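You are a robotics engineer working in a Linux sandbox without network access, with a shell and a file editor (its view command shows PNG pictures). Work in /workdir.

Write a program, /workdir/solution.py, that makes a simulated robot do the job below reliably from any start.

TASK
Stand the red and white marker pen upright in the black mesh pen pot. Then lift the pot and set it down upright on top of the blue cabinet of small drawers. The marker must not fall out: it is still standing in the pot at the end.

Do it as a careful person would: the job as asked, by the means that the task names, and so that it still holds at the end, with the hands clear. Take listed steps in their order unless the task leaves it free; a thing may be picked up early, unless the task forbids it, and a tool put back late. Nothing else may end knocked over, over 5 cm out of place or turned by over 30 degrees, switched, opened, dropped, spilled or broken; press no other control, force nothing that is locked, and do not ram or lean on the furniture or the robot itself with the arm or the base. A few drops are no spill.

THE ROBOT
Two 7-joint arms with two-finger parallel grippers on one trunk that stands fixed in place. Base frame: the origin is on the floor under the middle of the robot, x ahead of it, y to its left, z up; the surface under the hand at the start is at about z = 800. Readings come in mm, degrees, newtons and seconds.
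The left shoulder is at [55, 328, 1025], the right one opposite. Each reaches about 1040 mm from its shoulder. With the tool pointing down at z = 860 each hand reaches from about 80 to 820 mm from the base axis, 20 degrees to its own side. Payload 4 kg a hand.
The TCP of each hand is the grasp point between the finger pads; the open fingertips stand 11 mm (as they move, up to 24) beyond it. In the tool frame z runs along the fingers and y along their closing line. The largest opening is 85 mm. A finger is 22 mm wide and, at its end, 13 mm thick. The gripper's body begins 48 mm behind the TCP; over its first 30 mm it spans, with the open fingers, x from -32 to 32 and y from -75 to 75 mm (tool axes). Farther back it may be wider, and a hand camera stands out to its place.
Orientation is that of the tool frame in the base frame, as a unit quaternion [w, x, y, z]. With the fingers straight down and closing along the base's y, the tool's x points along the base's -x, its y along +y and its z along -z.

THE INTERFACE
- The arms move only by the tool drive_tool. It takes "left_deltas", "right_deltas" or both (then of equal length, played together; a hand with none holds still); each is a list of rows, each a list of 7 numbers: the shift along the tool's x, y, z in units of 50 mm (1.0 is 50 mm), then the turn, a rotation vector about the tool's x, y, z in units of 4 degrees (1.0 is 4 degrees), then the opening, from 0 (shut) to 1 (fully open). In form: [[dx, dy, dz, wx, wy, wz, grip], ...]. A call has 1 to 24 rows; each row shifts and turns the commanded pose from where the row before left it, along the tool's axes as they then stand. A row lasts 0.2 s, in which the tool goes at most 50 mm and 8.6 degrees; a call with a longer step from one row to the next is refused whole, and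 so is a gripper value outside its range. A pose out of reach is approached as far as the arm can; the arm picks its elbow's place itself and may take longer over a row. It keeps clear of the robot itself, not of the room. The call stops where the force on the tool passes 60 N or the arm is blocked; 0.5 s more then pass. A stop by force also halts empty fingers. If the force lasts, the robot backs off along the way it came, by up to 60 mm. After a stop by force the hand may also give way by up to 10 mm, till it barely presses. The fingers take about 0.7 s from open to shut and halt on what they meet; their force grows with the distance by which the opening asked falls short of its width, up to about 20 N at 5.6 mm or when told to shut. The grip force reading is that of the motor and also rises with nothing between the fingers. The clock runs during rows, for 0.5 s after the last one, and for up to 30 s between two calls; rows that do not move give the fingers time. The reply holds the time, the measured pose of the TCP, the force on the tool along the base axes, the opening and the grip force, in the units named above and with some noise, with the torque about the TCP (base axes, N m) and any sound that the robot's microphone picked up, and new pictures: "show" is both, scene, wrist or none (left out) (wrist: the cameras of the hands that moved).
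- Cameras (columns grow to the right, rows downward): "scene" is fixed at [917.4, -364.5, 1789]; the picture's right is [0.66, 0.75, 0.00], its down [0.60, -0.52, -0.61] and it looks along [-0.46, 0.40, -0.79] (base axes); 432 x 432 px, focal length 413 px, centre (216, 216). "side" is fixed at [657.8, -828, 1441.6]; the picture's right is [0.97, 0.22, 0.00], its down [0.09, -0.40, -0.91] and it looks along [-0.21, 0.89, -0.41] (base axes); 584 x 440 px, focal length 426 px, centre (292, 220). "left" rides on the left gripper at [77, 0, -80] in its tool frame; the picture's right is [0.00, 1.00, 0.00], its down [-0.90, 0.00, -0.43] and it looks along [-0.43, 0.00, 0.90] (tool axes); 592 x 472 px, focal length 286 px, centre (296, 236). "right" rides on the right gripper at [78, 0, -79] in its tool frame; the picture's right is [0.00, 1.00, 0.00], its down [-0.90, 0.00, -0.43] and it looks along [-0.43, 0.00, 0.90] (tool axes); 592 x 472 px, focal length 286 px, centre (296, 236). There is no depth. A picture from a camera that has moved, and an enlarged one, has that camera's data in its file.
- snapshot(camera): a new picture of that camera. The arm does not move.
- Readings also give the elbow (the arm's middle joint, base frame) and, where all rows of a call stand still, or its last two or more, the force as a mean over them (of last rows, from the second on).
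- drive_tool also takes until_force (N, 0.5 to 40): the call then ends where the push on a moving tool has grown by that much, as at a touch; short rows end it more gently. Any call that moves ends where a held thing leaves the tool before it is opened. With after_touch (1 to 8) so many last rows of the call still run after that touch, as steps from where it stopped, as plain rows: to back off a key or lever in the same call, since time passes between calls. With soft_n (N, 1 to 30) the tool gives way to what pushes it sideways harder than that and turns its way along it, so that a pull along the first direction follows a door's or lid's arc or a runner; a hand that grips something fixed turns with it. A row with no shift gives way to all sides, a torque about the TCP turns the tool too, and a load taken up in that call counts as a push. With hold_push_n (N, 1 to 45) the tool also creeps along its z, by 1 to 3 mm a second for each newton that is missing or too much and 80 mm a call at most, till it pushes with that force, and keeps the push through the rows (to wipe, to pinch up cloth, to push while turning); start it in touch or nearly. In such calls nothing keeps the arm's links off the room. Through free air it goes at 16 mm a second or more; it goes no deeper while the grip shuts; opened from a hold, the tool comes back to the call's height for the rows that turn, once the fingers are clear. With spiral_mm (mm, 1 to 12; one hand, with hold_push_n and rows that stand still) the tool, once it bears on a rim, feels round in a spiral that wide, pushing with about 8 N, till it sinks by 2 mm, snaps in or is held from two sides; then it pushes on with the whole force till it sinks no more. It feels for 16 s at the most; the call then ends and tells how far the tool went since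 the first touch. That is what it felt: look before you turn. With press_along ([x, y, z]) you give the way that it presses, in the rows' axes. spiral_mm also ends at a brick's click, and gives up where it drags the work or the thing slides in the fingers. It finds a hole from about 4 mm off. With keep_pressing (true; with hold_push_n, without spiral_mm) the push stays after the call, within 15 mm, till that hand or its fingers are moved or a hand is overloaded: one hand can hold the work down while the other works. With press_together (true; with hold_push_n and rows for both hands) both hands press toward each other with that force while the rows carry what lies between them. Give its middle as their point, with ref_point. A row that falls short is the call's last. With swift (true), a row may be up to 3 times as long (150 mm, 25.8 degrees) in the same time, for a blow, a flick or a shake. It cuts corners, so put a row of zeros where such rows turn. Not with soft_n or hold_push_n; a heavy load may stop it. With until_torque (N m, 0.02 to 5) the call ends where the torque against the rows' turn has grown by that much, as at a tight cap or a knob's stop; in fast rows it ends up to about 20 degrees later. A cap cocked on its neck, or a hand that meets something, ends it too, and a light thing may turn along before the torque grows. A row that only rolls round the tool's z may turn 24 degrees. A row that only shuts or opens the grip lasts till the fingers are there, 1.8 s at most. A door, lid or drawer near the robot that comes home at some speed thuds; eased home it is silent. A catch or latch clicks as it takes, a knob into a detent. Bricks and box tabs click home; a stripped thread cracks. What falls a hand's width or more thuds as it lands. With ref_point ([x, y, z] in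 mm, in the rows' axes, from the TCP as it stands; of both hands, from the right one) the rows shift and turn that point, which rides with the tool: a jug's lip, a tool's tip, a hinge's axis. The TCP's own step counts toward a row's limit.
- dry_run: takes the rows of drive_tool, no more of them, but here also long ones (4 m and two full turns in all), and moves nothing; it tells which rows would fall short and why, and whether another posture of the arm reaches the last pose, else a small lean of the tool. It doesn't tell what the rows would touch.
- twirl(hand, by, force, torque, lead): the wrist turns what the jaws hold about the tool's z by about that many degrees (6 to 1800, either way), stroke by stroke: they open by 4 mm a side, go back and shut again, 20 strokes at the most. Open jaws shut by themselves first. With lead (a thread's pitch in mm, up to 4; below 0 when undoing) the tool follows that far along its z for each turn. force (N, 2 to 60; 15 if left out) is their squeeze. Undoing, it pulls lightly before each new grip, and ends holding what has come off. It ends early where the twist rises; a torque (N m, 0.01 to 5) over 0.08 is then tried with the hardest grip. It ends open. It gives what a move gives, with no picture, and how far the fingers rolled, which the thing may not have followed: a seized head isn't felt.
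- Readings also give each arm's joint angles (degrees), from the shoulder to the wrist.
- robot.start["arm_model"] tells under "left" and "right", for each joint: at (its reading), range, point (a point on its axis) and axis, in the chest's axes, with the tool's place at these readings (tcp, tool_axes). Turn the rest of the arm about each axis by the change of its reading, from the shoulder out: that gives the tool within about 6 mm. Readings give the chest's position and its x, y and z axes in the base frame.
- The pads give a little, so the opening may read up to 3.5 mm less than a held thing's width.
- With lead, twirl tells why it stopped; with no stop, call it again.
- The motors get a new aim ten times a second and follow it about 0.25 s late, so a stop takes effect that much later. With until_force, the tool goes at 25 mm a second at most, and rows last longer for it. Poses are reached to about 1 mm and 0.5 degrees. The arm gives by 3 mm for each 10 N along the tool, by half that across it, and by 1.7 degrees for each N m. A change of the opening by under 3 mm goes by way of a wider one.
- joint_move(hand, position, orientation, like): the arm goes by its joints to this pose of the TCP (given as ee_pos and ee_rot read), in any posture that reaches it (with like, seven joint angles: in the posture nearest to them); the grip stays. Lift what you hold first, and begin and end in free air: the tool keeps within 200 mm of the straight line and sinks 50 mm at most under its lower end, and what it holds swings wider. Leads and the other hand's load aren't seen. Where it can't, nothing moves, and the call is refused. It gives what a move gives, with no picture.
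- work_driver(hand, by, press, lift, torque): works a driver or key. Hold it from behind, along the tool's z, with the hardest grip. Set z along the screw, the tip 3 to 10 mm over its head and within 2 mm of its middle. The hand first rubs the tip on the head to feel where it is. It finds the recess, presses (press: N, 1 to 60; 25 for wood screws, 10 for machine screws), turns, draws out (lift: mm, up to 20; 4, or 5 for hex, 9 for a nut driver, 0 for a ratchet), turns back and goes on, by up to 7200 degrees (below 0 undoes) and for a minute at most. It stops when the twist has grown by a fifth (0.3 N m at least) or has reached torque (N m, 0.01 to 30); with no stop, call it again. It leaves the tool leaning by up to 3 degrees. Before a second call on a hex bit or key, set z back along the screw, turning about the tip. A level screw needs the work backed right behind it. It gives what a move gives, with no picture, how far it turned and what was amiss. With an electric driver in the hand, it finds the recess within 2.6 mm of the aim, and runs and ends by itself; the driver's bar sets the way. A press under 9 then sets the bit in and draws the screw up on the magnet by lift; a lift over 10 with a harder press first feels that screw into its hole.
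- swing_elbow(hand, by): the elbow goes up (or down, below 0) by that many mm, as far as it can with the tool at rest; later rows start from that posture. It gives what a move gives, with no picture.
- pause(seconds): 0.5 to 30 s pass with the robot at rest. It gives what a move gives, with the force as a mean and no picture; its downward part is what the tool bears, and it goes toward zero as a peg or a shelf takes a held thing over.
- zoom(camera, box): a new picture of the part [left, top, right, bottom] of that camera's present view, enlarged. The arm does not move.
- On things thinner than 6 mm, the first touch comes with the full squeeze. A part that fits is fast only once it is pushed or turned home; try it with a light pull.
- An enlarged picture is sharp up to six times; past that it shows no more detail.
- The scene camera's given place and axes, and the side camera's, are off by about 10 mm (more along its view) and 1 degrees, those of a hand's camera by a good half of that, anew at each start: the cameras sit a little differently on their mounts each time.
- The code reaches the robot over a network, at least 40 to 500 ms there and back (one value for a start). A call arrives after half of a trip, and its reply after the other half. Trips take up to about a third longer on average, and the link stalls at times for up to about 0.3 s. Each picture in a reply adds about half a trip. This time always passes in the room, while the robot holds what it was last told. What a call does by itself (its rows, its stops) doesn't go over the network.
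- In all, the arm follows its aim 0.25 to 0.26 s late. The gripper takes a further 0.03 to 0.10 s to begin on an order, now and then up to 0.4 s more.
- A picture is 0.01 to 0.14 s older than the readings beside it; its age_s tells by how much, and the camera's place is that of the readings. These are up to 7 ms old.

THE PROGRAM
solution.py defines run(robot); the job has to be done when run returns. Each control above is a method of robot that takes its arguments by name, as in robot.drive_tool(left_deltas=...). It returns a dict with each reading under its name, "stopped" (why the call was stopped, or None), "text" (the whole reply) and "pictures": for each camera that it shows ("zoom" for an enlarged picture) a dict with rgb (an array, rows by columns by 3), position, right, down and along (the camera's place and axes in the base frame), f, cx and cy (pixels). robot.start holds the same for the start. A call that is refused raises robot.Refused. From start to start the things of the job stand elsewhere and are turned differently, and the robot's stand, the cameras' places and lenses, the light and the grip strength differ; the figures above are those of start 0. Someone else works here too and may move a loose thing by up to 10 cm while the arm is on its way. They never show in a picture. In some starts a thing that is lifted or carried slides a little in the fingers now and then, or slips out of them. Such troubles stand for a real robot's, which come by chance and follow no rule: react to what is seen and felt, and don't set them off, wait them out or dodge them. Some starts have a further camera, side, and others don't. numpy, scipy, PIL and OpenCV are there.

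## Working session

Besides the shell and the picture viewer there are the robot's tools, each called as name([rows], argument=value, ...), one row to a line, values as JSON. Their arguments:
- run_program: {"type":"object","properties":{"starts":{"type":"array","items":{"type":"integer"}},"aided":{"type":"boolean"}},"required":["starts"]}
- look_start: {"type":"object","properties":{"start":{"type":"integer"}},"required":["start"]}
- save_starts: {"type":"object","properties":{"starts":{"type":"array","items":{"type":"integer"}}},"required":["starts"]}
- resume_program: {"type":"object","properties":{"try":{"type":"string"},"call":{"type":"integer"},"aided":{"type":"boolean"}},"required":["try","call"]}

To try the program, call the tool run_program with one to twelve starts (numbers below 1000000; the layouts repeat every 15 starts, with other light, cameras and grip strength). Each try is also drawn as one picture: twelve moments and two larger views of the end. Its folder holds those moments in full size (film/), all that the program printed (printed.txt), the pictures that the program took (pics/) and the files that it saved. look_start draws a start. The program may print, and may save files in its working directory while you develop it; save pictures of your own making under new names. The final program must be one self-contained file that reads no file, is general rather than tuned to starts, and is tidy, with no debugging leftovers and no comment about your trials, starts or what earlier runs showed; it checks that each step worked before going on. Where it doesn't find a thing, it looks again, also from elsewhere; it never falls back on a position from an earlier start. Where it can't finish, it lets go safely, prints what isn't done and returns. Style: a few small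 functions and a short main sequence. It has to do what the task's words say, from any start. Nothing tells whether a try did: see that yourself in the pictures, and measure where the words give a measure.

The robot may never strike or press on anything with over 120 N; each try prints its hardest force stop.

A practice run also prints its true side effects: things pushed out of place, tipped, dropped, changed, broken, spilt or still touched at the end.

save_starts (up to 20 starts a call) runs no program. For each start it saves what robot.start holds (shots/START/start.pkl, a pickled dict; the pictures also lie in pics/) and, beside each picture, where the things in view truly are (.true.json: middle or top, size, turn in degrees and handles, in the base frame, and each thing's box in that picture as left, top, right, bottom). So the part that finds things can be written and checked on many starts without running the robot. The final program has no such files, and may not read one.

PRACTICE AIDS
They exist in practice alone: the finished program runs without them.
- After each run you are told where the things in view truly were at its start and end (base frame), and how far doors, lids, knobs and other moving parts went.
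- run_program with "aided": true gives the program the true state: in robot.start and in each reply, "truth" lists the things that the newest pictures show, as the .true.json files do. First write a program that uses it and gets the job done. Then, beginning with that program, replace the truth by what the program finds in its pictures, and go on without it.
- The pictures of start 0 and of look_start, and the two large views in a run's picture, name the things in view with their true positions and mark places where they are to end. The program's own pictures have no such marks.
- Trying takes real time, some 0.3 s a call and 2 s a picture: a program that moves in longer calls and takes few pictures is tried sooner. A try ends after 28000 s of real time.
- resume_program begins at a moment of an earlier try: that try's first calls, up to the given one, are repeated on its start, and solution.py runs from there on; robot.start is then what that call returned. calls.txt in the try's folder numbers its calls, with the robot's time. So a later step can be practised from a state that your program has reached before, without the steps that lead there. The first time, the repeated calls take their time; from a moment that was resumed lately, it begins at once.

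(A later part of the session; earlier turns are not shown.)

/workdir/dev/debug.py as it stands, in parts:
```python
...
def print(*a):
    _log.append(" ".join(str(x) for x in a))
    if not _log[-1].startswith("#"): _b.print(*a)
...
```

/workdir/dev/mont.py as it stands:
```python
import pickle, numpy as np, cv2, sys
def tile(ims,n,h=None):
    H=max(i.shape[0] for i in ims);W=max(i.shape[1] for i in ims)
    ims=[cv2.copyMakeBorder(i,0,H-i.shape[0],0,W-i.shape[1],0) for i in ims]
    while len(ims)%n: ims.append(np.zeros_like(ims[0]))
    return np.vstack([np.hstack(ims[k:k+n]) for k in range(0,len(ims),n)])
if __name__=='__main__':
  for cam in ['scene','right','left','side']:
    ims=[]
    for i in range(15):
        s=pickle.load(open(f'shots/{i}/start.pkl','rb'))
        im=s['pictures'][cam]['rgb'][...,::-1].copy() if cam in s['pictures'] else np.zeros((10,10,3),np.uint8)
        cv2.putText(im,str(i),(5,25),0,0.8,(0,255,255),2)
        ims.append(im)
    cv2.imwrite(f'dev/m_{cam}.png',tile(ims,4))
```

run_program(starts=[9,10,11,12,14,15,16,17,18,19], aided=true)

```text
start 9: the program ran to its end; ended at 133 s after 61 calls; force stops 0; side effects: none; picture: runs/008_start9/film.png
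truly, at the start (base frame, mm): marker pen middle [725.0, -226.0, 809.0], turned -142.0 degrees; pen pot middle [655.0, 117.0, 849.0], turned 17.0 degrees; small parts cabinet top top [783.0, 288.0, 1100.0], turned -45.0 degrees; nail brush middle [688.0, -373.0, 817.0], turned -25.0 degrees
truly, at the end (base frame, mm): marker pen middle [794.0, 290.0, 1170.0], turned 29.0 degrees; pen pot middle [779.0, 284.0, 1149.0], turned 17.0 degrees; small parts cabinet top top [783.0, 288.0, 1100.0], turned -45.0 degrees; coin cell middle [658.0, 352.0, 1032.0], turned 45.0 degrees; top left small parts cabinet drawer middle [677.0, 388.0, 1048.0], slid to 0.0 (shut 0.0, open 125.0); coin cell middle [727.0, 284.0, 1032.0], turned 145.0 degrees; second left small parts cabinet drawer middle [677.0, 388.0, 975.0], slid to 0.0 (shut 0.0, open 125.0); top second small parts cabinet drawer middle [746.0, 319.0, 1048.0], slid to 0.0 (shut 0.0, open 125.0); second second small parts cabinet drawer middle [746.0, 319.0, 975.0], slid to 0.0 (shut 0.0, open 125.0); third left small parts cabinet drawer middle [677.0, 388.0, 902.0], slid to 0.0 (shut 0.0, open 125.0); top third small parts cabinet drawer middle [814.0, 251.0, 1048.0], slid to 0.0 (shut 0.0, open 125.0); third second small parts cabinet drawer middle [746.0, 319.0, 902.0], slid to 0.0 (shut 0.0, open 125.0)
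truly, parts that move: top left small parts cabinet drawer slides from 0 (shut) to 125 (open) mm: 0 at the start, 0 to 0 on the way, 0 at the end; top second small parts cabinet drawer slides from 0 (shut) to 125 (open) mm: 0 at the start, 0 to 0 on the way, 0 at the end; second left small parts cabinet drawer slides from 0 (shut) to 125 (open) mm: 0 at the start, 0 to 0 on the way, 0 at the end; second second small parts cabinet drawer slides from 0 (shut) to 125 (open) mm: 0 at the start, 0 to 0 on the way, 0 at the end; top third small parts cabinet drawer slides from 0 (shut) to 125 (open) mm: 0 at the start, 0 to 0 on the way, 0 at the end; third left small parts cabinet drawer slides from 0 (shut) to 125 (open) mm: 0 at the start, 0 to 0 on the way, 0 at the end; third second small parts cabinet drawer slides from 0 (shut) to 125 (open) mm: 0 at the start, 0 to 0 on the way, 0 at the end; top drawer unit drawer slides from 0 (shut) to 455 (open) mm: 0 at the start, 0 to 0 on the way, 0 at the end
PLAN pen right -15 0 0 [   0.   37.   -0.   77.  -11.   54. -137.]
PLAN ins (30, 12) [ 64.  32.  35.  95.  45.  -8. -63.]
PLAN pot right (45, 78, 0, 0) [ 27.  49.   0. 127.  18. -74.  -2.]

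start 10: the program ran to its end; ended at 115 s after 57 calls; force stops 0; side effects: none; picture: runs/008_start10/film.png
truly, at the start (base frame, mm): marker pen middle [709.0, -206.0, 809.0], turned 145.0 degrees; pen pot middle [445.0, -1.0, 849.0], turned -51.0 degrees; small parts cabinet top top [783.0, 288.0, 1100.0], turned -45.0 degrees; coin cell middle [658.0, 352.0, 1032.0], turned 45.0 degrees
truly, at the end (base frame, mm): marker pen middle [789.0, 297.0, 1170.0], turned 52.0 degrees; pen pot middle [779.0, 284.0, 1149.0], turned -126.0 degrees; small parts cabinet top top [783.0, 288.0, 1100.0], turned -45.0 degrees; coin cell middle [658.0, 352.0, 1032.0], turned 45.0 degrees; top left small parts cabinet drawer middle [677.0, 388.0, 1048.0], slid to 0.0 (shut 0.0, open 125.0); coin cell middle [727.0, 284.0, 1032.0], turned 145.0 degrees; second left small parts cabinet drawer middle [677.0, 388.0, 975.0], slid to 0.0 (shut 0.0, open 125.0); top second small parts cabinet drawer middle [746.0, 319.0, 1048.0], slid to 0.0 (shut 0.0, open 125.0); second second small parts cabinet drawer middle [746.0, 319.0, 975.0], slid to 0.0 (shut 0.0, open 125.0); third left small parts cabinet drawer middle [677.0, 388.0, 902.0], slid to 0.0 (shut 0.0, open 125.0); top third small parts cabinet drawer middle [814.0, 251.0, 1048.0], slid to 0.0 (shut 0.0, open 125.0); third second small parts cabinet drawer middle [746.0, 319.0, 902.0], slid to 0.0 (shut 0.0, open 125.0)
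truly, parts that move: top left small parts cabinet drawer slides from 0 (shut) to 125 (open) mm: 0 at the start, 0 to 0 on the way, 0 at the end; top second small parts cabinet drawer slides from 0 (shut) to 125 (open) mm: 0 at the start, 0 to 0 on the way, 0 at the end; second left small parts cabinet drawer slides from 0 (shut) to 125 (open) mm: 0 at the start, 0 to 0 on the way, 0 at the end; second second small parts cabinet drawer slides from 0 (shut) to 125 (open) mm: 0 at the start, 0 to 0 on the way, 0 at the end; top third small parts cabinet drawer slides from 0 (shut) to 125 (open) mm: 0 at the start, 0 to 0 on the way, 0 at the end; third left small parts cabinet drawer slides from 0 (shut) to 125 (open) mm: 0 at the start, 0 to 0 on the way, 0 at the end; third second small parts cabinet drawer slides from 0 (shut) to 125 (open) mm: 0 at the start, 0 to 0 on the way, 0 at the end; third right small parts cabinet drawer slides from 0 (shut) to 125 (open) mm: 0 at the start, 0 to 0 on the way, 0 at the end
PLAN pen right -15 0 0 [ 22.  40.  -0.  72.  14.  61. 116.]
PLAN ins (120, 12) [ -7.  40. -30.  80. -43.  83. 114.]
PLAN pot right (120, 78, 0, 0) [-14.  66. -22.  73. -44.  92. 135.]

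start 11: the program ran to its end; ended at 177 s after 72 calls; force stops 0; side effects: none; picture: runs/008_start11/film.png
truly, at the start (base frame, mm): marker pen middle [615.0, -102.0, 809.0], turned 36.0 degrees; pen pot middle [689.0, 117.0, 849.0], turned -156.0 degrees; small parts cabinet top top [783.0, 288.0, 1100.0], turned -45.0 degrees; nail brush middle [689.0, -371.0, 817.0], turned -25.0 degrees; coin cell middle [658.0, 352.0, 1032.0], turned 45.0 degrees
truly, at the end (base frame, mm): marker pen middle [795.0, 290.0, 1170.0], turned 26.0 degrees; pen pot middle [781.0, 285.0, 1149.0], turned -156.0 degrees; small parts cabinet top top [783.0, 288.0, 1100.0], turned -45.0 degrees; coin cell middle [658.0, 352.0, 1032.0], turned 45.0 degrees; top left small parts cabinet drawer middle [677.0, 388.0, 1048.0], slid to 0.0 (shut 0.0, open 125.0); coin cell middle [727.0, 284.0, 1032.0], turned 145.0 degrees; second left small parts cabinet drawer middle [677.0, 388.0, 975.0], slid to 0.0 (shut 0.0, open 125.0); top second small parts cabinet drawer middle [746.0, 319.0, 1048.0], slid to 0.0 (shut 0.0, open 125.0); second second small parts cabinet drawer middle [746.0, 319.0, 975.0], slid to 0.0 (shut 0.0, open 125.0); third left small parts cabinet drawer middle [677.0, 388.0, 902.0], slid to 0.0 (shut 0.0, open 125.0); top third small parts cabinet drawer middle [814.0, 251.0, 1048.0], slid to 0.0 (shut 0.0, open 125.0); third second small parts cabinet drawer middle [746.0, 319.0, 902.0], slid to 0.0 (shut 0.0, open 125.0)
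truly, parts that move: top left small parts cabinet drawer slides from 0 (shut) to 125 (open) mm: 0 at the start, 0 to 0 on the way, 0 at the end; top second small parts cabinet drawer slides from 0 (shut) to 125 (open) mm: 0 at the start, 0 to 0 on the way, 0 at the end; second left small parts cabinet drawer slides from 0 (shut) to 125 (open) mm: 0 at the start, 0 to 0 on the way, 0 at the end; second second small parts cabinet drawer slides from 0 (shut) to 125 (open) mm: 0 at the start, 0 to 0 on the way, 0 at the end; top third small parts cabinet drawer slides from 0 (shut) to 125 (open) mm: 0 at the start, 0 to 0 on the way, 0 at the end; third left small parts cabinet drawer slides from 0 (shut) to 125 (open) mm: 0 at the start, 0 to 0 on the way, 0 at the end; third second small parts cabinet drawer slides from 0 (shut) to 125 (open) mm: 0 at the start, 0 to 0 on the way, 0 at the end; third right small parts cabinet drawer slides from 0 (shut) to 125 (open) mm: 0 at the start, 0 to 0 on the way, 0 at the end
PLAN pen right -5 0 0 [24. 61. -0. 27.  1. 97. 12.]
TROUBLE pen moved
PLAN pen right 5 0 0 [32. 49. -0. 51. -2. 75. 21.]
PLAN ins (30, 12) [ 39.  39.  -0. 101. -13. -44.   8.]
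PLAN pot right (45, 78, 0, 0) [ 25.  50.   0. 121.  21. -69.  -4.]

start 12: the program ran to its end; ended at 137 s after 61 calls; force stops 0; side effects: none; picture: runs/008_start12/film.png
truly, at the start (base frame, mm): marker pen middle [616.0, -284.0, 809.0], turned -62.0 degrees; pen pot middle [440.0, -6.0, 849.0], turned -121.0 degrees; small parts cabinet top top [783.0, 288.0, 1100.0], turned -45.0 degrees; coin cell middle [658.0, 352.0, 1032.0], turned 45.0 degrees; top left small parts cabinet drawer middle [677.0, 388.0, 1048.0], slid to 0.0 (shut 0.0, open 125.0); second left small parts cabinet drawer middle [677.0, 388.0, 975.0], slid to 0.0 (shut 0.0, open 125.0); top second small parts cabinet drawer middle [746.0, 319.0, 1048.0], slid to 0.0 (shut 0.0, open 125.0); third left small parts cabinet drawer middle [677.0, 388.0, 902.0], slid to 0.0 (shut 0.0, open 125.0); second second small parts cabinet drawer middle [746.0, 319.0, 975.0], slid to 0.0 (shut 0.0, open 125.0); bottom left small parts cabinet drawer middle [677.0, 388.0, 829.0], slid to 0.0 (shut 0.0, open 125.0); third second small parts cabinet drawer middle [746.0, 319.0, 902.0], slid to 0.0 (shut 0.0, open 125.0)
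truly, at the end (base frame, mm): marker pen middle [774.0, 270.0, 1169.0], turned -107.0 degrees; pen pot middle [780.0, 284.0, 1149.0], turned 163.0 degrees; small parts cabinet top top [783.0, 288.0, 1100.0], turned -45.0 degrees; coin cell middle [658.0, 352.0, 1032.0], turned 45.0 degrees; top left small parts cabinet drawer middle [677.0, 388.0, 1048.0], slid to 0.0 (shut 0.0, open 125.0); coin cell middle [727.0, 284.0, 1032.0], turned 145.0 degrees; second left small parts cabinet drawer middle [677.0, 388.0, 975.0], slid to 0.0 (shut 0.0, open 125.0); top second small parts cabinet drawer middle [746.0, 319.0, 1048.0], slid to 0.0 (shut 0.0, open 125.0); second second small parts cabinet drawer middle [746.0, 319.0, 975.0], slid to 0.0 (shut 0.0, open 125.0); third left small parts cabinet drawer middle [677.0, 388.0, 902.0], slid to 0.0 (shut 0.0, open 125.0); top third small parts cabinet drawer middle [814.0, 251.0, 1048.0], slid to 0.0 (shut 0.0, open 125.0); third second small parts cabinet drawer middle [746.0, 319.0, 902.0], slid to 0.0 (shut 0.0, open 125.0)
truly, parts that move: top left small parts cabinet drawer slides from 0 (shut) to 125 (open) mm: 0 at the start, 0 to 0 on the way, 0 at the end; second left small parts cabinet drawer slides from 0 (shut) to 125 (open) mm: 0 at the start, 0 to 0 on the way, 0 at the end; top second small parts cabinet drawer slides from 0 (shut) to 125 (open) mm: 0 at the start, 0 to 0 on the way, 0 at the end; third left small parts cabinet drawer slides from 0 (shut) to 125 (open) mm: 0 at the start, 0 to 0 on the way, 0 at the end; second second small parts cabinet drawer slides from 0 (shut) to 125 (open) mm: 0 at the start, 0 to 0 on the way, 0 at the end; bottom left small parts cabinet drawer slides from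 0 (shut) to 125 (open) mm: 0 at the start, 0 to 0 on the way, 0 at the end; third second small parts cabinet drawer slides from 0 (shut) to 125 (open) mm: 0 at the start, 0 to 0 on the way, 0 at the end; top third small parts cabinet drawer slides from 0 (shut) to 125 (open) mm: 0 at the start, 0 to 0 on the way, 0 at the end
PLAN pen right -15 0 0 [ -9.  51.   0.  49. -12.  89. -52.]
PLAN ins (-30, 12) [  73.   31.    0.   91.   60.   86. -124.]
PLAN pot right (120, 78, 0, 0) [-14.  65. -22.  74. -43.  92. 136.]

start 14: the program ran to its end; ended at 182 s after 76 calls; force stops 0; side effects: none; picture: runs/008_start14/film.png
truly, at the start (base frame, mm): marker pen middle [676.0, 21.0, 809.0], turned -19.0 degrees; pen pot middle [737.0, -132.0, 849.0], turned -80.0 degrees; small parts cabinet top top [783.0, 288.0, 1100.0], turned -45.0 degrees; coin cell middle [658.0, 352.0, 1032.0], turned 45.0 degrees; top left small parts cabinet drawer middle [677.0, 388.0, 1048.0], slid to 0.0 (shut 0.0, open 125.0); second left small parts cabinet drawer middle [677.0, 388.0, 975.0], slid to 0.0 (shut 0.0, open 125.0); top second small parts cabinet drawer middle [746.0, 319.0, 1048.0], slid to 0.0 (shut 0.0, open 125.0); third left small parts cabinet drawer middle [677.0, 388.0, 902.0], slid to 0.0 (shut 0.0, open 125.0); second second small parts cabinet drawer middle [746.0, 319.0, 975.0], slid to 0.0 (shut 0.0, open 125.0); bottom left small parts cabinet drawer middle [677.0, 388.0, 829.0], slid to 0.0 (shut 0.0, open 125.0); third second small parts cabinet drawer middle [746.0, 319.0, 902.0], slid to 0.0 (shut 0.0, open 125.0)
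truly, at the end (base frame, mm): marker pen middle [789.0, 269.0, 1169.0], turned -48.0 degrees; pen pot middle [780.0, 284.0, 1149.0], turned -81.0 degrees; small parts cabinet top top [783.0, 288.0, 1100.0], turned -45.0 degrees; top left small parts cabinet drawer middle [677.0, 388.0, 1048.0], slid to 0.0 (shut 0.0, open 125.0); second left small parts cabinet drawer middle [677.0, 388.0, 975.0], slid to 0.0 (shut 0.0, open 125.0); top second small parts cabinet drawer middle [746.0, 319.0, 1048.0], slid to 0.0 (shut 0.0, open 125.0); second second small parts cabinet drawer middle [746.0, 319.0, 975.0], slid to 0.0 (shut 0.0, open 125.0); third left small parts cabinet drawer middle [677.0, 388.0, 902.0], slid to 0.0 (shut 0.0, open 125.0); top third small parts cabinet drawer middle [814.0, 251.0, 1048.0], slid to 0.0 (shut 0.0, open 125.0); third second small parts cabinet drawer middle [746.0, 319.0, 902.0], slid to 0.0 (shut 0.0, open 125.0)
truly, parts that move: top left small parts cabinet drawer slides from 0 (shut) to 125 (open) mm: 0 at the start, 0 to 0 on the way, 0 at the end; second left small parts cabinet drawer slides from 0 (shut) to 125 (open) mm: 0 at the start, 0 to 0 on the way, 0 at the end; top second small parts cabinet drawer slides from 0 (shut) to 125 (open) mm: 0 at the start, 0 to 0 on the way, 0 at the end; third left small parts cabinet drawer slides from 0 (shut) to 125 (open) mm: 0 at the start, 0 to 0 on the way, 0 at the end; second second small parts cabinet drawer slides from 0 (shut) to 125 (open) mm: 0 at the start, 0 to 0 on the way, 0 at the end; bottom left small parts cabinet drawer slides from 0 (shut) to 125 (open) mm: 0 at the start, 0 to 0 on the way, 0 at the end; third second small parts cabinet drawer slides from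 0 (shut) to 125 (open) mm: 0 at the start, 0 to 0 on the way, 0 at the end; top third small parts cabinet drawer slides from 0 (shut) to 125 (open) mm: 0 at the start, 0 to 0 on the way, 0 at the end
PLAN pen left 15 0 0 [27. 49. -0. 55.  3. 62. -9.]
TROUBLE pen moved
PLAN pen right 5 0 0 [ 27.  58.  -0.  33.   4.  86. -51.]
PLAN ins (-45, 12) [  53.   57.   24.   65.   69.   72. -116.]
PLAN pot left (-15, 78, -60, 0) [ 52.  53.   0. 105. -42. -61.  15.]

start 15: the program ran to its end; ended at 179 s after 86 calls; force stops 0; side effects: none; picture: runs/008_start15/film.png
truly, at the start (base frame, mm): marker pen middle [353.0, -218.0, 809.0], turned 159.0 degrees; pen pot middle [617.0, 53.0, 849.0], turned -99.0 degrees; small parts cabinet top top [783.0, 76.0, 1100.0], turned -45.0 degrees; top left small parts cabinet drawer middle [677.0, 176.0, 1048.0], slid to 0.0 (shut 0.0, open 125.0); second left small parts cabinet drawer middle [677.0, 176.0, 975.0], slid to 0.0 (shut 0.0, open 125.0); third left small parts cabinet drawer middle [677.0, 176.0, 902.0], slid to 0.0 (shut 0.0, open 125.0); nail brush middle [654.0, -374.0, 817.0], turned -25.0 degrees; top second small parts cabinet drawer middle [746.0, 107.0, 1048.0], slid to 0.0 (shut 0.0, open 125.0)
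truly, at the end (base frame, mm): marker pen middle [788.0, 85.0, 1170.0], turned 59.0 degrees; pen pot middle [779.0, 72.0, 1149.0], turned -89.0 degrees; small parts cabinet top top [783.0, 76.0, 1100.0], turned -45.0 degrees; coin cell middle [663.0, 178.0, 1032.0], turned 95.0 degrees; top left small parts cabinet drawer middle [677.0, 176.0, 1048.0], slid to 0.0 (shut 0.0, open 125.0); coin cell middle [658.0, 140.0, 1032.0], turned 45.0 degrees; second left small parts cabinet drawer middle [677.0, 176.0, 975.0], slid to 0.0 (shut 0.0, open 125.0); coin cell middle [731.0, 110.0, 1032.0], turned -165.0 degrees; top second small parts cabinet drawer middle [746.0, 107.0, 1048.0], slid to 0.0 (shut 0.0, open 125.0); third left small parts cabinet drawer middle [677.0, 176.0, 902.0], slid to 0.0 (shut 0.0, open 125.0); coin cell middle [727.0, 71.0, 1032.0], turned 145.0 degrees; second second small parts cabinet drawer middle [746.0, 107.0, 975.0], slid to 0.0 (shut 0.0, open 125.0)
truly, parts that move: top left small parts cabinet drawer slides from 0 (shut) to 125 (open) mm: 0 at the start, 0 to 0 on the way, 0 at the end; second left small parts cabinet drawer slides from 0 (shut) to 125 (open) mm: 0 at the start, 0 to 0 on the way, 0 at the end; third left small parts cabinet drawer slides from 0 (shut) to 125 (open) mm: 0 at the start, 0 to 0 on the way, 0 at the end; top second small parts cabinet drawer slides from 0 (shut) to 125 (open) mm: 0 at the start, 0 to 0 on the way, 0 at the end; second second small parts cabinet drawer slides from 0 (shut) to 125 (open) mm: 0 at the start, 0 to 0 on the way, 0 at the end; third second small parts cabinet drawer slides from 0 (shut) to 125 (open) mm: 0 at the start, 0 to 0 on the way, 0 at the end; bottom left small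 parts cabinet drawer slides from 0 (shut) to 125 (open) mm: 0 at the start, 0 to 0 on the way, 0 at the end; top third small parts cabinet drawer slides from 0 (shut) to 125 (open) mm: 0 at the start, 0 to 0 on the way, 0 at the end
PLAN pen left -15 0 0 [ 73.  34.   0.  84.  15.  55. 120.]
TROUBLE no pen
PLAN pen left -15 0 0 [ 71.  45.  -0.  62.  13.  64. 122.]
PLAN ins (45, 12) [  65.   46.   26.   65.   45.   78. -103.]
PLAN pot right (60, 78, 25, 0) [  4.  49.   0. 125.  57. -75.  -5.]

start 16: the program ran to its end; ended at 119 s after 59 calls; force stops 0; side effects: none; picture: runs/008_start16/film.png
truly, at the start (base frame, mm): marker pen middle [639.0, -98.0, 809.0], turned 116.0 degrees; pen pot middle [451.0, 147.0, 849.0], turned -139.0 degrees; small parts cabinet top top [819.0, 324.0, 1100.0], turned -45.0 degrees; nail brush middle [789.0, -226.0, 817.0], turned -25.0 degrees; coin cell middle [694.0, 387.0, 1032.0], turned 45.0 degrees
truly, at the end (base frame, mm): marker pen middle [803.0, 312.0, 1170.0], turned -141.0 degrees; pen pot middle [815.0, 322.0, 1149.0], turned -49.0 degrees; small parts cabinet top top [819.0, 324.0, 1100.0], turned -45.0 degrees; top left small parts cabinet drawer middle [712.0, 423.0, 1048.0], slid to 0.0 (shut 0.0, open 125.0); second left small parts cabinet drawer middle [712.0, 423.0, 975.0], slid to 0.0 (shut 0.0, open 125.0); top second small parts cabinet drawer middle [781.0, 355.0, 1048.0], slid to 0.0 (shut 0.0, open 125.0); second second small parts cabinet drawer middle [781.0, 355.0, 975.0], slid to 0.0 (shut 0.0, open 125.0); third left small parts cabinet drawer middle [712.0, 423.0, 902.0], slid to 0.0 (shut 0.0, open 125.0); top third small parts cabinet drawer middle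 [850.0, 286.0, 1048.0], slid to 0.0 (shut 0.0, open 125.0)
truly, parts that move: top left small parts cabinet drawer slides from 0 (shut) to 125 (open) mm: 0 at the start, 0 to 0 on the way, 0 at the end; second left small parts cabinet drawer slides from 0 (shut) to 125 (open) mm: 0 at the start, 0 to 0 on the way, 0 at the end; top second small parts cabinet drawer slides from 0 (shut) to 125 (open) mm: 0 at the start, 0 to 0 on the way, 0 at the end; second second small parts cabinet drawer slides from 0 (shut) to 125 (open) mm: 0 at the start, 0 to 0 on the way, 0 at the end; third left small parts cabinet drawer slides from 0 (shut) to 125 (open) mm: 0 at the start, 0 to 0 on the way, 0 at the end; top third small parts cabinet drawer slides from 0 (shut) to 125 (open) mm: 0 at the start, 0 to 0 on the way, 0 at the end; third right small parts cabinet drawer slides from 0 (shut) to 125 (open) mm: 0 at the start, 0 to 0 on the way, 0 at the end; third third small parts cabinet drawer slides from 0 (shut) to 125 (open) mm: 0 at the start, 0 to 0 on the way, 0 at the end
PLAN pen right -15 0 0 [36. 50. -0. 51. 15. 82. 77.]
PLAN ins (120, 12) [ 11.  46. -27.  68. -46.  75. 104.]
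PLAN pot left (-105, 78, -60, 0) [-36.  62. -23.  85. -39.  90. 142.]

start 17: the program ran to its end; ended at 141 s after 60 calls; force stops 0; side effects: none; picture: runs/008_start17/film.png
truly, at the start (base frame, mm): marker pen middle [610.0, -196.0, 809.0], turned 133.0 degrees; pen pot middle [579.0, -45.0, 849.0], turned 132.0 degrees; small parts cabinet top top [819.0, 253.0, 1100.0], turned -45.0 degrees; coin cell middle [694.0, 317.0, 1032.0], turned 45.0 degrees; top left small parts cabinet drawer middle [712.0, 352.0, 1048.0], slid to 0.0 (shut 0.0, open 125.0); second left small parts cabinet drawer middle [712.0, 352.0, 975.0], slid to 0.0 (shut 0.0, open 125.0); third left small parts cabinet drawer middle [712.0, 352.0, 902.0], slid to 0.0 (shut 0.0, open 125.0); top second small parts cabinet drawer middle [781.0, 284.0, 1048.0], slid to 0.0 (shut 0.0, open 125.0); second second small parts cabinet drawer middle [781.0, 284.0, 975.0], slid to 0.0 (shut 0.0, open 125.0)
truly, at the end (base frame, mm): marker pen middle [813.0, 264.0, 1169.0], turned 106.0 degrees; pen pot middle [816.0, 250.0, 1149.0], turned 137.0 degrees; small parts cabinet top top [819.0, 253.0, 1100.0], turned -45.0 degrees; top left small parts cabinet drawer middle [712.0, 352.0, 1048.0], slid to 0.0 (shut 0.0, open 125.0); second left small parts cabinet drawer middle [712.0, 352.0, 975.0], slid to 0.0 (shut 0.0, open 125.0); top second small parts cabinet drawer middle [781.0, 284.0, 1048.0], slid to 0.0 (shut 0.0, open 125.0); third left small parts cabinet drawer middle [712.0, 352.0, 902.0], slid to 0.0 (shut 0.0, open 125.0); second second small parts cabinet drawer middle [781.0, 284.0, 975.0], slid to 0.0 (shut 0.0, open 125.0)
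truly, parts that move: top left small parts cabinet drawer slides from 0 (shut) to 125 (open) mm: 0 at the start, 0 to 0 on the way, 0 at the end; second left small parts cabinet drawer slides from 0 (shut) to 125 (open) mm: 0 at the start, 0 to 0 on the way, 0 at the end; third left small parts cabinet drawer slides from 0 (shut) to 125 (open) mm: 0 at the start, 0 to 0 on the way, 0 at the end; top second small parts cabinet drawer slides from 0 (shut) to 125 (open) mm: 0 at the start, 0 to 0 on the way, 0 at the end; second second small parts cabinet drawer slides from 0 (shut) to 125 (open) mm: 0 at the start, 0 to 0 on the way, 0 at the end; top drawer unit drawer slides from 0 (shut) to 455 (open) mm: 0 at the start, 0 to 0 on the way, 0 at the end; top third small parts cabinet drawer slides from 0 (shut) to 125 (open) mm: 0 at the start, 0 to 0 on the way, 0 at the end; second third small parts cabinet drawer slides from 0 (shut) to 125 (open) mm: 0 at the start, 0 to 0 on the way, 0 at the end
PLAN pen right -15 0 0 [29. 33.  0. 85. 17. 60. 95.]
PLAN ins (105, 12) [-11.  47. -26.  65. -44.  83. 106.]
PLAN pot left (0, 78, -40, 0) [ 74.  50.   0. 118. -77. -75.  12.]

start 18: the program ran to its end; ended at 137 s after 59 calls; force stops 0; side effects: none; picture: runs/008_start18/film.png
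truly, at the start (base frame, mm): marker pen middle [636.0, -240.0, 809.0], turned 142.0 degrees; pen pot middle [669.0, -71.0, 849.0], turned 12.0 degrees; small parts cabinet top top [819.0, 324.0, 1100.0], turned -45.0 degrees; top left small parts cabinet drawer middle [712.0, 423.0, 1048.0], slid to 0.0 (shut 0.0, open 125.0); second left small parts cabinet drawer middle [712.0, 423.0, 975.0], slid to 0.0 (shut 0.0, open 125.0); top second small parts cabinet drawer middle [781.0, 355.0, 1048.0], slid to 0.0 (shut 0.0, open 125.0); third left small parts cabinet drawer middle [712.0, 423.0, 902.0], slid to 0.0 (shut 0.0, open 125.0); nail brush middle [750.0, -187.0, 817.0], turned -25.0 degrees; second second small parts cabinet drawer middle [781.0, 355.0, 975.0], slid to 0.0 (shut 0.0, open 125.0)
truly, at the end (base frame, mm): marker pen middle [817.0, 336.0, 1170.0], turned 89.0 degrees; pen pot middle [816.0, 321.0, 1149.0], turned 12.0 degrees; small parts cabinet top top [819.0, 324.0, 1100.0], turned -45.0 degrees; top left small parts cabinet drawer middle [712.0, 423.0, 1048.0], slid to 0.0 (shut 0.0, open 125.0); second left small parts cabinet drawer middle [712.0, 423.0, 975.0], slid to 0.0 (shut 0.0, open 125.0); top second small parts cabinet drawer middle [781.0, 355.0, 1048.0], slid to 0.0 (shut 0.0, open 125.0); second second small parts cabinet drawer middle [781.0, 355.0, 975.0], slid to 0.0 (shut 0.0, open 125.0); third left small parts cabinet drawer middle [712.0, 423.0, 902.0], slid to 0.0 (shut 0.0, open 125.0)
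truly, parts that move: top left small parts cabinet drawer slides from 0 (shut) to 125 (open) mm: 0 at the start, 0 to 0 on the way, 0 at the end; second left small parts cabinet drawer slides from 0 (shut) to 125 (open) mm: 0 at the start, 0 to 0 on the way, 0 at the end; top second small parts cabinet drawer slides from 0 (shut) to 125 (open) mm: 0 at the start, 0 to 0 on the way, 0 at the end; third left small parts cabinet drawer slides from 0 (shut) to 125 (open) mm: 0 at the start, 0 to 0 on the way, 0 at the end; second second small parts cabinet drawer slides from 0 (shut) to 125 (open) mm: 0 at the start, 0 to 0 on the way, 0 at the end; top drawer unit drawer slides from 0 (shut) to 455 (open) mm: 0 at the start, 0 to 0 on the way, 0 at the end; top right small parts cabinet drawer slides from 0 (shut) to 125 (open) mm: 0 at the start, 0 to 0 on the way, 0 at the end; second right small parts cabinet drawer slides from 0 (shut) to 125 (open) mm: 0 at the start, 0 to 0 on the way, 0 at the end
PLAN pen right -15 0 0 [ 22.  31.   0.  89.  16.  54. 111.]
PLAN ins (90, 12) [-13.  50. -25.  59. -46.  75. 100.]
PLAN pot left (-15, 78, -60, 0) [ 54.  49.   0. 123. -40. -72.   5.]

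start 19: the program ran to its end; ended at 135 s after 57 calls; force stops 0; side effects: none; picture: runs/008_start19/film.png
truly, at the start (base frame, mm): marker pen middle [549.0, -90.0, 809.0], turned 164.0 degrees; pen pot middle [543.0, 204.0, 849.0], turned -36.0 degrees; small parts cabinet top top [819.0, 324.0, 1100.0], turned -45.0 degrees; coin cell middle [694.0, 387.0, 1032.0], turned 45.0 degrees
truly, at the end (base frame, mm): marker pen middle [824.0, 334.0, 1171.0], turned 79.0 degrees; pen pot middle [816.0, 319.0, 1149.0], turned -52.0 degrees; small parts cabinet top top [819.0, 324.0, 1100.0], turned -45.0 degrees; top left small parts cabinet drawer middle [712.0, 423.0, 1048.0], slid to 0.0 (shut 0.0, open 125.0); second left small parts cabinet drawer middle [712.0, 423.0, 975.0], slid to 0.0 (shut 0.0, open 125.0); top second small parts cabinet drawer middle [781.0, 355.0, 1048.0], slid to 0.0 (shut 0.0, open 125.0); second second small parts cabinet drawer middle [781.0, 355.0, 975.0], slid to 0.0 (shut 0.0, open 125.0); third left small parts cabinet drawer middle [712.0, 423.0, 902.0], slid to 0.0 (shut 0.0, open 125.0)
truly, parts that move: top left small parts cabinet drawer slides from 0 (shut) to 125 (open) mm: 0 at the start, 0 to 0 on the way, 0 at the end; second left small parts cabinet drawer slides from 0 (shut) to 125 (open) mm: 0 at the start, 0 to 0 on the way, 0 at the end; top second small parts cabinet drawer slides from 0 (shut) to 125 (open) mm: 0 at the start, 0 to 0 on the way, 0 at the end; second second small parts cabinet drawer slides from 0 (shut) to 125 (open) mm: 0 at the start, 0 to 0 on the way, 0 at the end; third left small parts cabinet drawer slides from 0 (shut) to 125 (open) mm: 0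 at the start, 0 to 0 on the way, 0 at the end; top third small parts cabinet drawer slides from 0 (shut) to 125 (open) mm: 0 at the start, 0 to 0 on the way, 0 at the end; top drawer unit drawer slides from 0 (shut) to 455 (open) mm: 0 at the start, 0 to 0 on the way, 0 at the end; third second small parts cabinet drawer slides from 0 (shut) to 125 (open) mm: 0 at the start, 0 to 0 on the way, 0 at the end
PLAN pen right -15 0 0 [ 40.  25.   0.  98.  16.  49. 114.]
PLAN ins (45, 12) [ 48.  27.  -2.  99. -28. -10.  26.]
PLAN pot left (60, 78, 0, 0) [  73.   62.   23.   83.   46.   86. -138.]
```

```bash
cd /workdir && python3 dev/events.py 008; grep -n "" runs/008_start15/log.txt | cut -c1-260 | sed -n 8,45p
```

```text
===== runs/008_start10 58
28 drive_tool marker pen (array([442.,   3., 872.]), 122.0, 78) -> (array([437.,  12., 870.]), 121.0, 69) right inhand [-43.   0.  30.] -> [-41.   0.  40.] gap 20.3 35.1
===== runs/008_start11 73
13 drive_tool marker pen (array([ 615., -102.,  809.]), 36.0, 0) -> (array([594., -31., 810.]), 47.0, 130) right inhand [-45.   0. 131.] -> [-20. -69.  68.] gap 85.1 41.4
14 drive_tool marker pen (array([594., -31., 810.]), 47.0, 130) -> (array([590.,  -6., 810.]), 52.0, 72) right inhand [-20. -69.  68.] -> [ -9. -92.  67.] gap 41.4 41.4
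43 drive_tool marker pen (array([693., 120., 872.]), 28.0, 86) -> (array([703., 123., 870.]), 25.0, 82) right inhand [-46.  -0.  11.] -> [-46.   2.  21.] gap 17.6 35.4
===== runs/008_start12 62
30 drive_tool marker pen (array([443.,  -8., 872.]), -27.0, 78) -> (array([452., -15., 869.]), -32.0, 68) right inhand [-45.   1.  30.] -> [-42.   2.  42.] gap 20.0 34.6
===== runs/008_start14 77
15 drive_tool marker pen (array([676.,  21., 809.]), -19.0, 0) -> (array([652., -24., 809.]), -24.0, 18) left inhand [-43.   0. 117.] -> [-52.  51.  56.] gap 85.2 42.7
45 drive_tool marker pen (array([ 741., -136.,  871.]), -43.0, 78) -> (array([ 747., -146.,  870.]), -49.0, 71) right inhand [-47.  -0.  13.] -> [-47.   2.  24.] gap 19.9 35.4
===== runs/008_start15 87
17 drive_tool marker pen (array([ 353., -218.,  809.]), 159.0, 0) -> (array([ 405., -283.,  809.]), 162.0, 0) left inhand [-44.  -1.  79.] -> [-112.  -41.   63.] gap 42.4 42.4
53 drive_tool marker pen (array([623.,  56., 872.]), 46.0, 78) -> (array([629.,  64., 870.]), 48.0, 69) left inhand [-44.   1.  31.] -> [-41.  -1.  41.] gap 19.9 34.7
===== runs/008_start16 60
30 drive_tool marker pen (array([450., 153., 872.]), 122.0, 78) -> (array([443., 161., 870.]), 124.0, 69) right inhand [-43.   1.  30.] -> [-41.  -0.  41.] gap 19.9 34.5
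50 drive_tool marker pen (array([ 443.,  161., 1214.]), 125.0, 69) -> (array([ 803.,  309., 1215.]), -141.0, 69) left inhand [-7. 11. -9.] -> [-7. 12. -6.] gap 79.4 79.4
===== runs/008_start17 61
30 drive_tool marker pen (array([578., -40., 872.]), 108.0, 78) -> (array([578., -29., 870.]), 100.0, 68) right inhand [-44.   1.  30.] -> [-41.   4.  40.] gap 19.9 34.9
===== runs/008_start18 60
30 drive_tool marker pen (array([670., -64., 872.]), 89.0, 78) -> (array([670., -55., 870.]), 89.0, 70) right inhand [-44.   0.  31.] -> [-42.   0.  40.] gap 20.6 34.7
===== runs/008_start19 58
13 drive_tool marker pen (array([549., -90., 809.]), 164.0, 0) -> (array([500., -70., 809.]), 163.0, 0) right inhand [-42.  -0.  80.] -> [ 9.  6. 31.] gap 42.1 42.1
15 drive_tool marker pen (array([500., -70., 809.]), 163.0, 0) -> (array([499., -74., 809.]), 164.0, 8) right inhand [ 6.  5. 16.] -> [ 6.  1. 16.] gap 42.1 16.7
26 drive_tool marker pen (array([556., 213., 916.]), 44.0, 78) -> (array([556., 217., 871.]), 70.0, 80) right inhand [ 6.  1. 17.] -> [-33.  -2.  40.] gap 16.7 35.7
48 drive_tool marker pen (array([ 556.,  218., 1219.]), 72.0, 80) -> (array([ 822.,  337., 1214.]), 78.0, 85) left inhand [ 2.  4. 19.] -> [ 1. -4. 18.] gap 79.6 79.6
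===== runs/008_start9 62
32 drive_tool marker pen (array([660., 119., 872.]), 33.0, 78) -> (array([669., 123., 870.]), 30.0, 69) right inhand [-43.   0.  30.] -> [-40.   2.  40.] gap 19.8 34.8
8:# 8 joint_move right t=22.6 p=[406.3, -305.3, 1203.1] gap=85.2 F=[0.6, 0.3, 0.5] q=[-36, -17, -20, 97, -21, 73, -11] | pen [353.0, -218.0, 809.0] y159.0 t0 | pot [617.0, 53.0, 849.0] y-99.0 t0
9:# 9 joint_move right t=25.7 p=[429.6, -296.4, 1207.5] gap=85.2 F=[-0.6, -0.8, 0.8] q=[-11, -15, -1, 100, -20, 65, 35] | pen [353.0, -218.0, 809.0] y159.0 t0 | pot [617.0, 53.0, 849.0] y-99.0 t0
10:# 10 drive_tool right t=26.5 p=[429.5, -296.4, 1207.6] gap=85.2 F=[-0.9, -0.4, -0.4] q=[-11, -15, -1, 100, -20, 65, 35] | pen [353.0, -218.0, 809.0] y159.0 t0 | pot [617.0, 53.0, 849.0] y-99.0 t0
11:PLAN pen left -15 0 0 [ 73.  34.   0.  84.  15.  55. 120.]
12:# 11 drive_tool left t=30.3 p=[429.1, 296.5, 1207.5] gap=85.3 F=[0.2, -0.2, 0.4] q=[-11, -15, 0, 100, -20, 65, 36] | pen [353.0, -218.0, 809.0] y159.0 t0 | pot [617.0, 53.0, 849.0] y-99.0 t0
13:# 12 joint_move left t=33.3 p=[460.3, 67.6, 1087.3] gap=85.3 F=[-0.1, -0.4, 0.9] q=[30, 10, -2, 92, -3, 60, 78] | pen [353.0, -218.0, 809.0] y159.0 t0 | pot [617.0, 53.0, 849.0] y-99.0 t0
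14:# 13 joint_move left t=36.2 p=[279.7, -189.8, 932.9] gap=85.3 F=[0.3, -0.5, 0.6] q=[72, 34, -2, 84, 16, 55, 119] | pen [353.0, -218.0, 809.0] y159.0 t0 | pot [617.0, 53.0, 849.0] y-99.0 t0
15:# 14 drive_tool left t=37.0 p=[279.8, -189.9, 933.4] gap=85.3 F=[-0.3, -0.2, -1.5] q=[72, 34, -2, 84, 16, 55, 119] | pen [353.0, -218.0, 809.0] y159.0 t0 | pot [617.0, 53.0, 849.0] y-99.0 t0
16:# 15 drive_tool left t=38.7 p=[294.5, -194.6, 874.4] gap=42.4 F=[0.9, -0.3, 0.5] q=[72, 39, 0, 86, 16, 47, 119] | pen [353.0, -218.0, 809.0] y159.0 t0 | pot [617.0, 53.0, 849.0] y-99.0 t0
17:# 16 drive_tool left t=39.5 p=[294.4, -194.7, 874.4] gap=42.4 F=[0.0, 0.3, 0.1] q=[72, 39, 0, 86, 16, 47, 119] | pen [353.0, -218.0, 809.0] y159.0 t0 | pot [617.0, 53.0, 849.0] y-99.0 t0
18:# 17 drive_tool left t=41.0 p=[303.2, -199.9, 840.9] gap=42.4 F=[-0.4, -0.6, -1.0] q=[71, 42, 0, 86, 17, 43, 118] | pen [405.0, -283.0, 809.0] y162.0 t0 | pot [617.0, 53.0, 849.0] y-99.0 t0
19:# 18 drive_tool left t=42.8 p=[306.4, -199.6, 828.4] gap=42.4 F=[0.0, -0.3, 0.0] q=[71, 44, 0, 87, 17, 41, 118] | pen [405.0, -283.0, 809.0] y162.0 t0 | pot [617.0, 53.0, 849.0] y-99.0 t0
20:# 19 drive_tool left t=44.2 p=[306.4, -199.6, 828.6] gap=0.0 F=[0.7, -0.3, 0.4] q=[71, 43, 0, 87, 17, 41, 118] | pen [405.0, -283.0, 809.0] y162.0 t0 | pot [617.0, 53.0, 849.0] y-99.0 t0
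21:# 20 drive_tool left t=45.1 p=[306.4, -199.6, 828.6] gap=0.0 F=[0.9, -0.2, 0.6] q=[71, 43, 0, 87, 17, 41, 118] | pen [405.0, -283.0, 809.0] y162.0 t0 | pot [617.0, 53.0, 849.0] y-99.0 t0
22:# 21 drive_tool left t=47.1 p=[280.7, -192.0, 931.8] gap=0.0 F=[-0.1, 0.8, -0.9] q=[73, 34, -1, 83, 15, 55, 120] | pen [405.0, -283.0, 809.0] y162.0 t0 | pot [617.0, 53.0, 849.0] y-99.0 t0
23:# 22 drive_tool left t=48.0 p=[280.8, -192.0, 931.6] gap=0.0 F=[0.6, 0.8, 0.4] q=[73, 34, -1, 83, 15, 55, 120] | pen [405.0, -283.0, 809.0] y162.0 t0 | pot [617.0, 53.0, 849.0] y-99.0 t0
24:TROUBLE no pen
25:# 23 pause  | pen [405.0, -283.0, 809.0] y162.0 t0 | pot [617.0, 53.0, 849.0] y-99.0 t0
26:# 24 drive_tool left t=51.5 p=[280.8, -192.0, 931.7] gap=85.2 F=[0.4, -0.7, -0.4] q=[73, 34, -1, 83, 15, 55, 120] | pen [405.0, -283.0, 809.0] y162.0 t0 | pot [617.0, 53.0, 849.0] y-99.0 t0
27:# 25 drive_tool left t=53.3 p=[264.0, -183.2, 1009.8] gap=85.2 F=[0.2, 0.0, -0.8] q=[73, 28, -3, 78, 15, 66, 120] | pen [405.0, -283.0, 809.0] y162.0 t0 | pot [617.0, 53.0, 849.0] y-99.0 t0
28:# 26 joint_move left t=56.3 p=[440.7, 66.5, 1120.2] gap=85.2 F=[-0.5, 0.9, -0.1] q=[34, 7, 2, 89, -4, 65, 78] | pen [405.0, -283.0, 809.0] y162.0 t0 | pot [617.0, 53.0, 849.0] y-99.0 t0
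29:# 27 joint_move left t=59.2 p=[429.0, 296.8, 1208.0] gap=85.2 F=[0.1, 0.3, -1.2] q=[-7, -15, 2, 100, -19, 65, 34] | pen [405.0, -283.0, 809.0] y162.0 t0 | pot [617.0, 53.0, 849.0] y-99.0 t0
30:# 28 drive_tool left t=60.1 p=[429.3, 296.4, 1207.7] gap=85.2 F=[-0.3, -1.1, 0.5] q=[-7, -15, 2, 100, -19, 65, 34] | pen [405.0, -283.0, 809.0] y162.0 t0 | pot [617.0, 53.0, 849.0] y-99.0 t0
31:# 29 pause  | pen [405.0, -283.0, 809.0] y162.0 t0 | pot [617.0, 53.0, 849.0] y-99.0 t0
32:# 30 drive_tool right t=62.7 p=[429.5, -296.5, 1207.6] gap=85.2 F=[-0.4, 0.5, 0.7] q=[-11, -15, -1, 100, -20, 65, 35] | pen [405.0, -283.0, 809.0] y162.0 t0 | pot [617.0, 53.0, 849.0] y-99.0 t0
33:# 31 drive_tool right t=63.6 p=[429.5, -296.5, 1207.6] gap=85.2 F=[-0.3, 0.0, 1.1] q=[-11, -15, -1, 100, -20, 65, 35] | pen [405.0, -283.0, 809.0] y162.0 t0 | pot [617.0, 53.0, 849.0] y-99.0 t0
34:PLAN pen left -15 0 0 [ 71.  45.  -0.  62.  13.  64. 122.]
35:# 32 drive_tool left t=66.9 p=[429.2, 296.4, 1207.7] gap=85.2 F=[-0.7, 0.1, -0.1] q=[-7, -15, 2, 100, -19, 65, 34] | pen [405.0, -283.0, 809.0] y162.0 t0 | pot [617.0, 53.0, 849.0] y-99.0 t0
36:# 33 joint_move left t=70.8 p=[183.2, -168.5, 1097.4] gap=85.2 F=[0.4, 0.1, -0.1] q=[47, 21, -32, 77, 0, 71, 80] | pen [405.0, -283.0, 809.0] y162.0 t0 | pot [617.0, 53.0, 849.0] y-99.0 t0
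37:# 34 joint_move left t=73.7 p=[330.7, -258.4, 932.7] gap=85.2 F=[-0.5, 0.1, 0.1] q=[70, 45, -2, 62, 15, 64, 121] | pen [405.0, -283.0, 809.0] y162.0 t0 | pot [617.0, 53.0, 849.0] y-99.0 t0
38:# 35 drive_tool left t=74.5 p=[330.4, -258.4, 933.2] gap=85.2 F=[0.1, 0.8, 0.1] q=[70, 45, -2, 63, 15, 64, 121] | pen [405.0, -283.0, 809.0] y162.0 t0 | pot [617.0, 53.0, 849.0] y-99.0 t0
39:# 36 drive_tool left t=76.1 p=[345.9, -262.4, 873.7] gap=42.0 F=[-0.1, -0.7, -0.1] q=[69, 49, -2, 64, 16, 58, 121] | pen [405.0, -283.0, 809.0] y162.0 t0 | pot [617.0, 53.0, 849.0] y-99.0 t0
40:# 37 drive_tool left t=77.0 p=[345.9, -262.5, 874.0] gap=42.0 F=[-0.3, -0.6, -0.3] q=[69, 49, -2, 64, 16, 58, 121] | pen [405.0, -283.0, 809.0] y162.0 t0 | pot [617.0, 53.0, 849.0] y-99.0 t0
41:# 38 drive_tool left t=78.4 p=[353.6, -267.3, 842.6] gap=42.0 F=[-0.1, -0.4, 0.2] q=[68, 52, -2, 65, 17, 54, 120] | pen [405.0, -283.0, 809.0] y162.0 t0 | pot [617.0, 53.0, 849.0] y-99.0 t0
42:# 39 drive_tool left t=80.5 p=[356.6, -267.7, 827.3] gap=42.0 F=[-0.4, -0.1, 0.2] q=[68, 53, -2, 65, 17, 53, 120] | pen [405.0, -283.0, 809.0] y162.0 t0 | pot [617.0, 53.0, 849.0] y-99.0 t0
43:# 40 drive_tool left t=81.9 p=[356.8, -268.1, 828.0] gap=19.9 F=[0.4, -0.4, 1.3] q=[68, 54, -2, 65, 17, 54, 120] | pen [405.0, -283.0, 809.0] y162.0 t0 | pot [617.0, 53.0, 849.0] y-99.0 t0
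44:# 41 drive_tool left t=82.7 p=[356.9, -268.1, 828.0] gap=19.9 F=[0.1, 0.0, 1.8] q=[68, 54, -2, 65, 17, 54, 120] | pen [405.0, -283.0, 809.0] y162.0 t0 | pot [617.0, 53.0, 849.0] y-99.0 t0
45:# 42 drive_tool left t=84.8 p=[331.6, -259.7, 934.5] gap=19.9 F=[-0.7, 0.0, -1.1] q=[70, 45, -2, 62, 15, 65, 121] | pen [380.0, -275.0, 916.0] y162.0 t1 | pot [617.0, 53.0, 849.0] y-99.0 t0
```

```bash
cd /workdir && cat > dev/drift.py <<'E'
"""in-hand drift between closing and opening"""
import sys,pickle,numpy as np,glob
from scipy.spatial.transform import Rotation as Rot
for d in sorted(sum((glob.glob('runs/'+a+'*') for a in sys.argv[1:]),[])):
    calls=pickle.load(open(d+'/calls.pkl','rb')); out=[]
    for name,lo,hi in(('marker pen',12,25),('pen pot',70,82)):
        tr=[]
        for i,(n,k,r) in enumerate(calls):
            if 'left_ee_pos' not in r or 'truth' not in r: continue
            for h in('left','right'):
                if lo<r[h+'_finger_gap']<hi:
                    w,x,y,z=r[h+'_ee_rot']; R=Rot.from_quat([x,y,z,w]).as_matrix()
                    for t in r['truth']:
                        if t['name']==name: tr.append((i,R.T@(np.array(t['centre'])-r[h+'_ee_pos']),t['tilt']))
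        if tr:
            P=np.array([t[1] for t in tr]); out.append(f"{name[-3:]} {P[0].round()} drift {abs(P-P[0]).max(0).round(1)} tilt {max(t[2] for t in tr)}")
    print(d[5:],' | '.join(out))
E
python3 dev/drift.py 006 007 008; cat runs/008_start16/calls.txt | head -20; ls runs/008_start16
```

```text
006_start1 pen [-45.   1.  31.] drift [0.6 0.4 0.4] tilt 78 | pot [-25.  -0.   6.] drift [0.2 0.6 0.5] tilt 1
006_start2 pen [-42.  -1.  34.] drift [0.4 1.1 0.5] tilt 78 | pot [-23.  -1.   7.] drift [0.5 1.  0.4] tilt 0
007_start0 pen [-43.  -0.  30.] drift [0.6 1.  0.6] tilt 78 | pot [-24.  -0.   8.] drift [0.6 0.7 0.6] tilt 0
007_start13 pen [-42.  -0.  30.] drift [0.4 0.9 0.7] tilt 78 | pot [-24.  -0.   8.] drift [0.4 0.6 0.6] tilt 0
007_start3 pen [-44.   0.  30.] drift [0.6 0.7 0.8] tilt 78 | pot [-25.  -0.   7.] drift [0.4 0.7 0.6] tilt 1
007_start4 pen [-44.   0.  31.] drift [1.  0.6 0.4] tilt 78 | pot [-25.   0.   7.] drift [0.3 0.5 0.8] tilt 0
007_start5 pen [-45.  -0.   8.] drift [0.6 1.1 0.3] tilt 79 | pot [-25.   0.   7.] drift [0.6 0.6 0.6] tilt 0
007_start6 pen [-44.   1.  30.] drift [1.1 0.7 0.3] tilt 78 | pot [-24.   0.   8.] drift [0.5 0.5 0.7] tilt 1
007_start7 pen [-44.   1.  30.] drift [0.9 0.5 0.4] tilt 78 | pot [-23.   0.   9.] drift [0.5 0.5 0.5] tilt 0
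007_start8 pen [-43.   0.  31.] drift [0.7 0.5 0.7] tilt 78 | pot [-24.  -1.   7.] drift [0.3 1.  0.5] tilt 1
008_start10 pen [-44.  -0.  30.] drift [0.5 0.5 0.6] tilt 78 | pot [-24.  -0.   8.] drift [0.6 0.3 0.7] tilt 0
008_start11 pen [-46.   0.  11.] drift [0.7 0.8 0.5] tilt 86 | pot [-23.  -0.   9.] drift [0.6 0.4 0.5] tilt 0
008_start12 pen [-45.   0.  31.] drift [0.7 0.6 0.6] tilt 78 | pot [-24.  -0.   7.] drift [0.6 0.4 0.7] tilt 0
008_start14 pen [-47.   0.  12.] drift [1.1 0.7 1.1] tilt 78 | pot [-22.   0.   8.] drift [0.9 0.9 0.5] tilt 1
008_start15 pen [-44.   1.  31.] drift [0.5 0.8 0.4] tilt 78 | pot [-24.   1.   8.] drift [0.7 1.  0.4] tilt 1
008_start16 pen [-44.   0.  30.] drift [0.7 0.7 0.6] tilt 78 | pot [-25.   0.   7.] drift [0.4 0.6 0.6] tilt 0
008_start17 pen [-45.   0.  30.] drift [0.5 0.8 0.6] tilt 78 | pot [-24.  -1.   8.] drift [0.5 1.1 0.7] tilt 0
008_start18 pen [-45.  -0.  31.] drift [0.6 0.5 0.2] tilt 78 | pot [-24.   0.   7.] drift [0.4 0.5 0.7] tilt 1
008_start19 pen [ 6.  1. 16.] drift [0.5 0.5 0.6] tilt 78 | pot [-23.   0.   7.] drift [0.5 0.7 0.7] tilt 0
008_start9 pen [-43.   0.  30.] drift [0.5 0.7 0.6] tilt 78 | pot [-25.   0.   7.] drift [0.5 0.5 0.6] tilt 1
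1 2.6 s joint_move
2 5.1 s joint_move
3 7.7 s joint_move
4 10.2 s joint_move
5 11.0 s drive_tool
6 14.3 s joint_move
7 17.5 s joint_move
8 20.7 s joint_move
9 23.9 s joint_move
10 24.6 s drive_tool
11 29.6 s drive_tool
12 31.9 s joint_move
13 34.1 s joint_move
14 34.9 s drive_tool
15 36.5 s drive_tool
16 37.3 s drive_tool
17 38.8 s drive_tool
18 40.5 s drive_tool
19 41.9 s drive_tool
20 42.7 s drive_tool
calls.pkl
calls.txt
film
film.png
log.txt
pics
printed.txt
solution.py
```

```bash
cd /workdir && cat > dev/t.py <<'E'
import pickle,cv2,numpy as np,sys,glob
sys.path.insert(0,'dev')
from mont import tile
ims=[]
for s in (9,10,11,12,14,15):
    calls=pickle.load(open(f'runs/008_start{s}/calls.pkl','rb'))
    ps=[(i,c,p) for i,(n,k,r) in enumerate(calls) for c,p in r.get('pictures',{}).items() if i>0 and c in('left','right')]
    i,c,p=ps[1]
    im=p['rgb'][...,::-1].copy(); cv2.putText(im,f'{s} {i} {c}',(4,16),0,0.55,(0,255,255),2); ims.append(im)
cv2.imwrite('dev/v.png',tile(ims,3))
E
python3 dev/t.py
```

```text
(no output)
```

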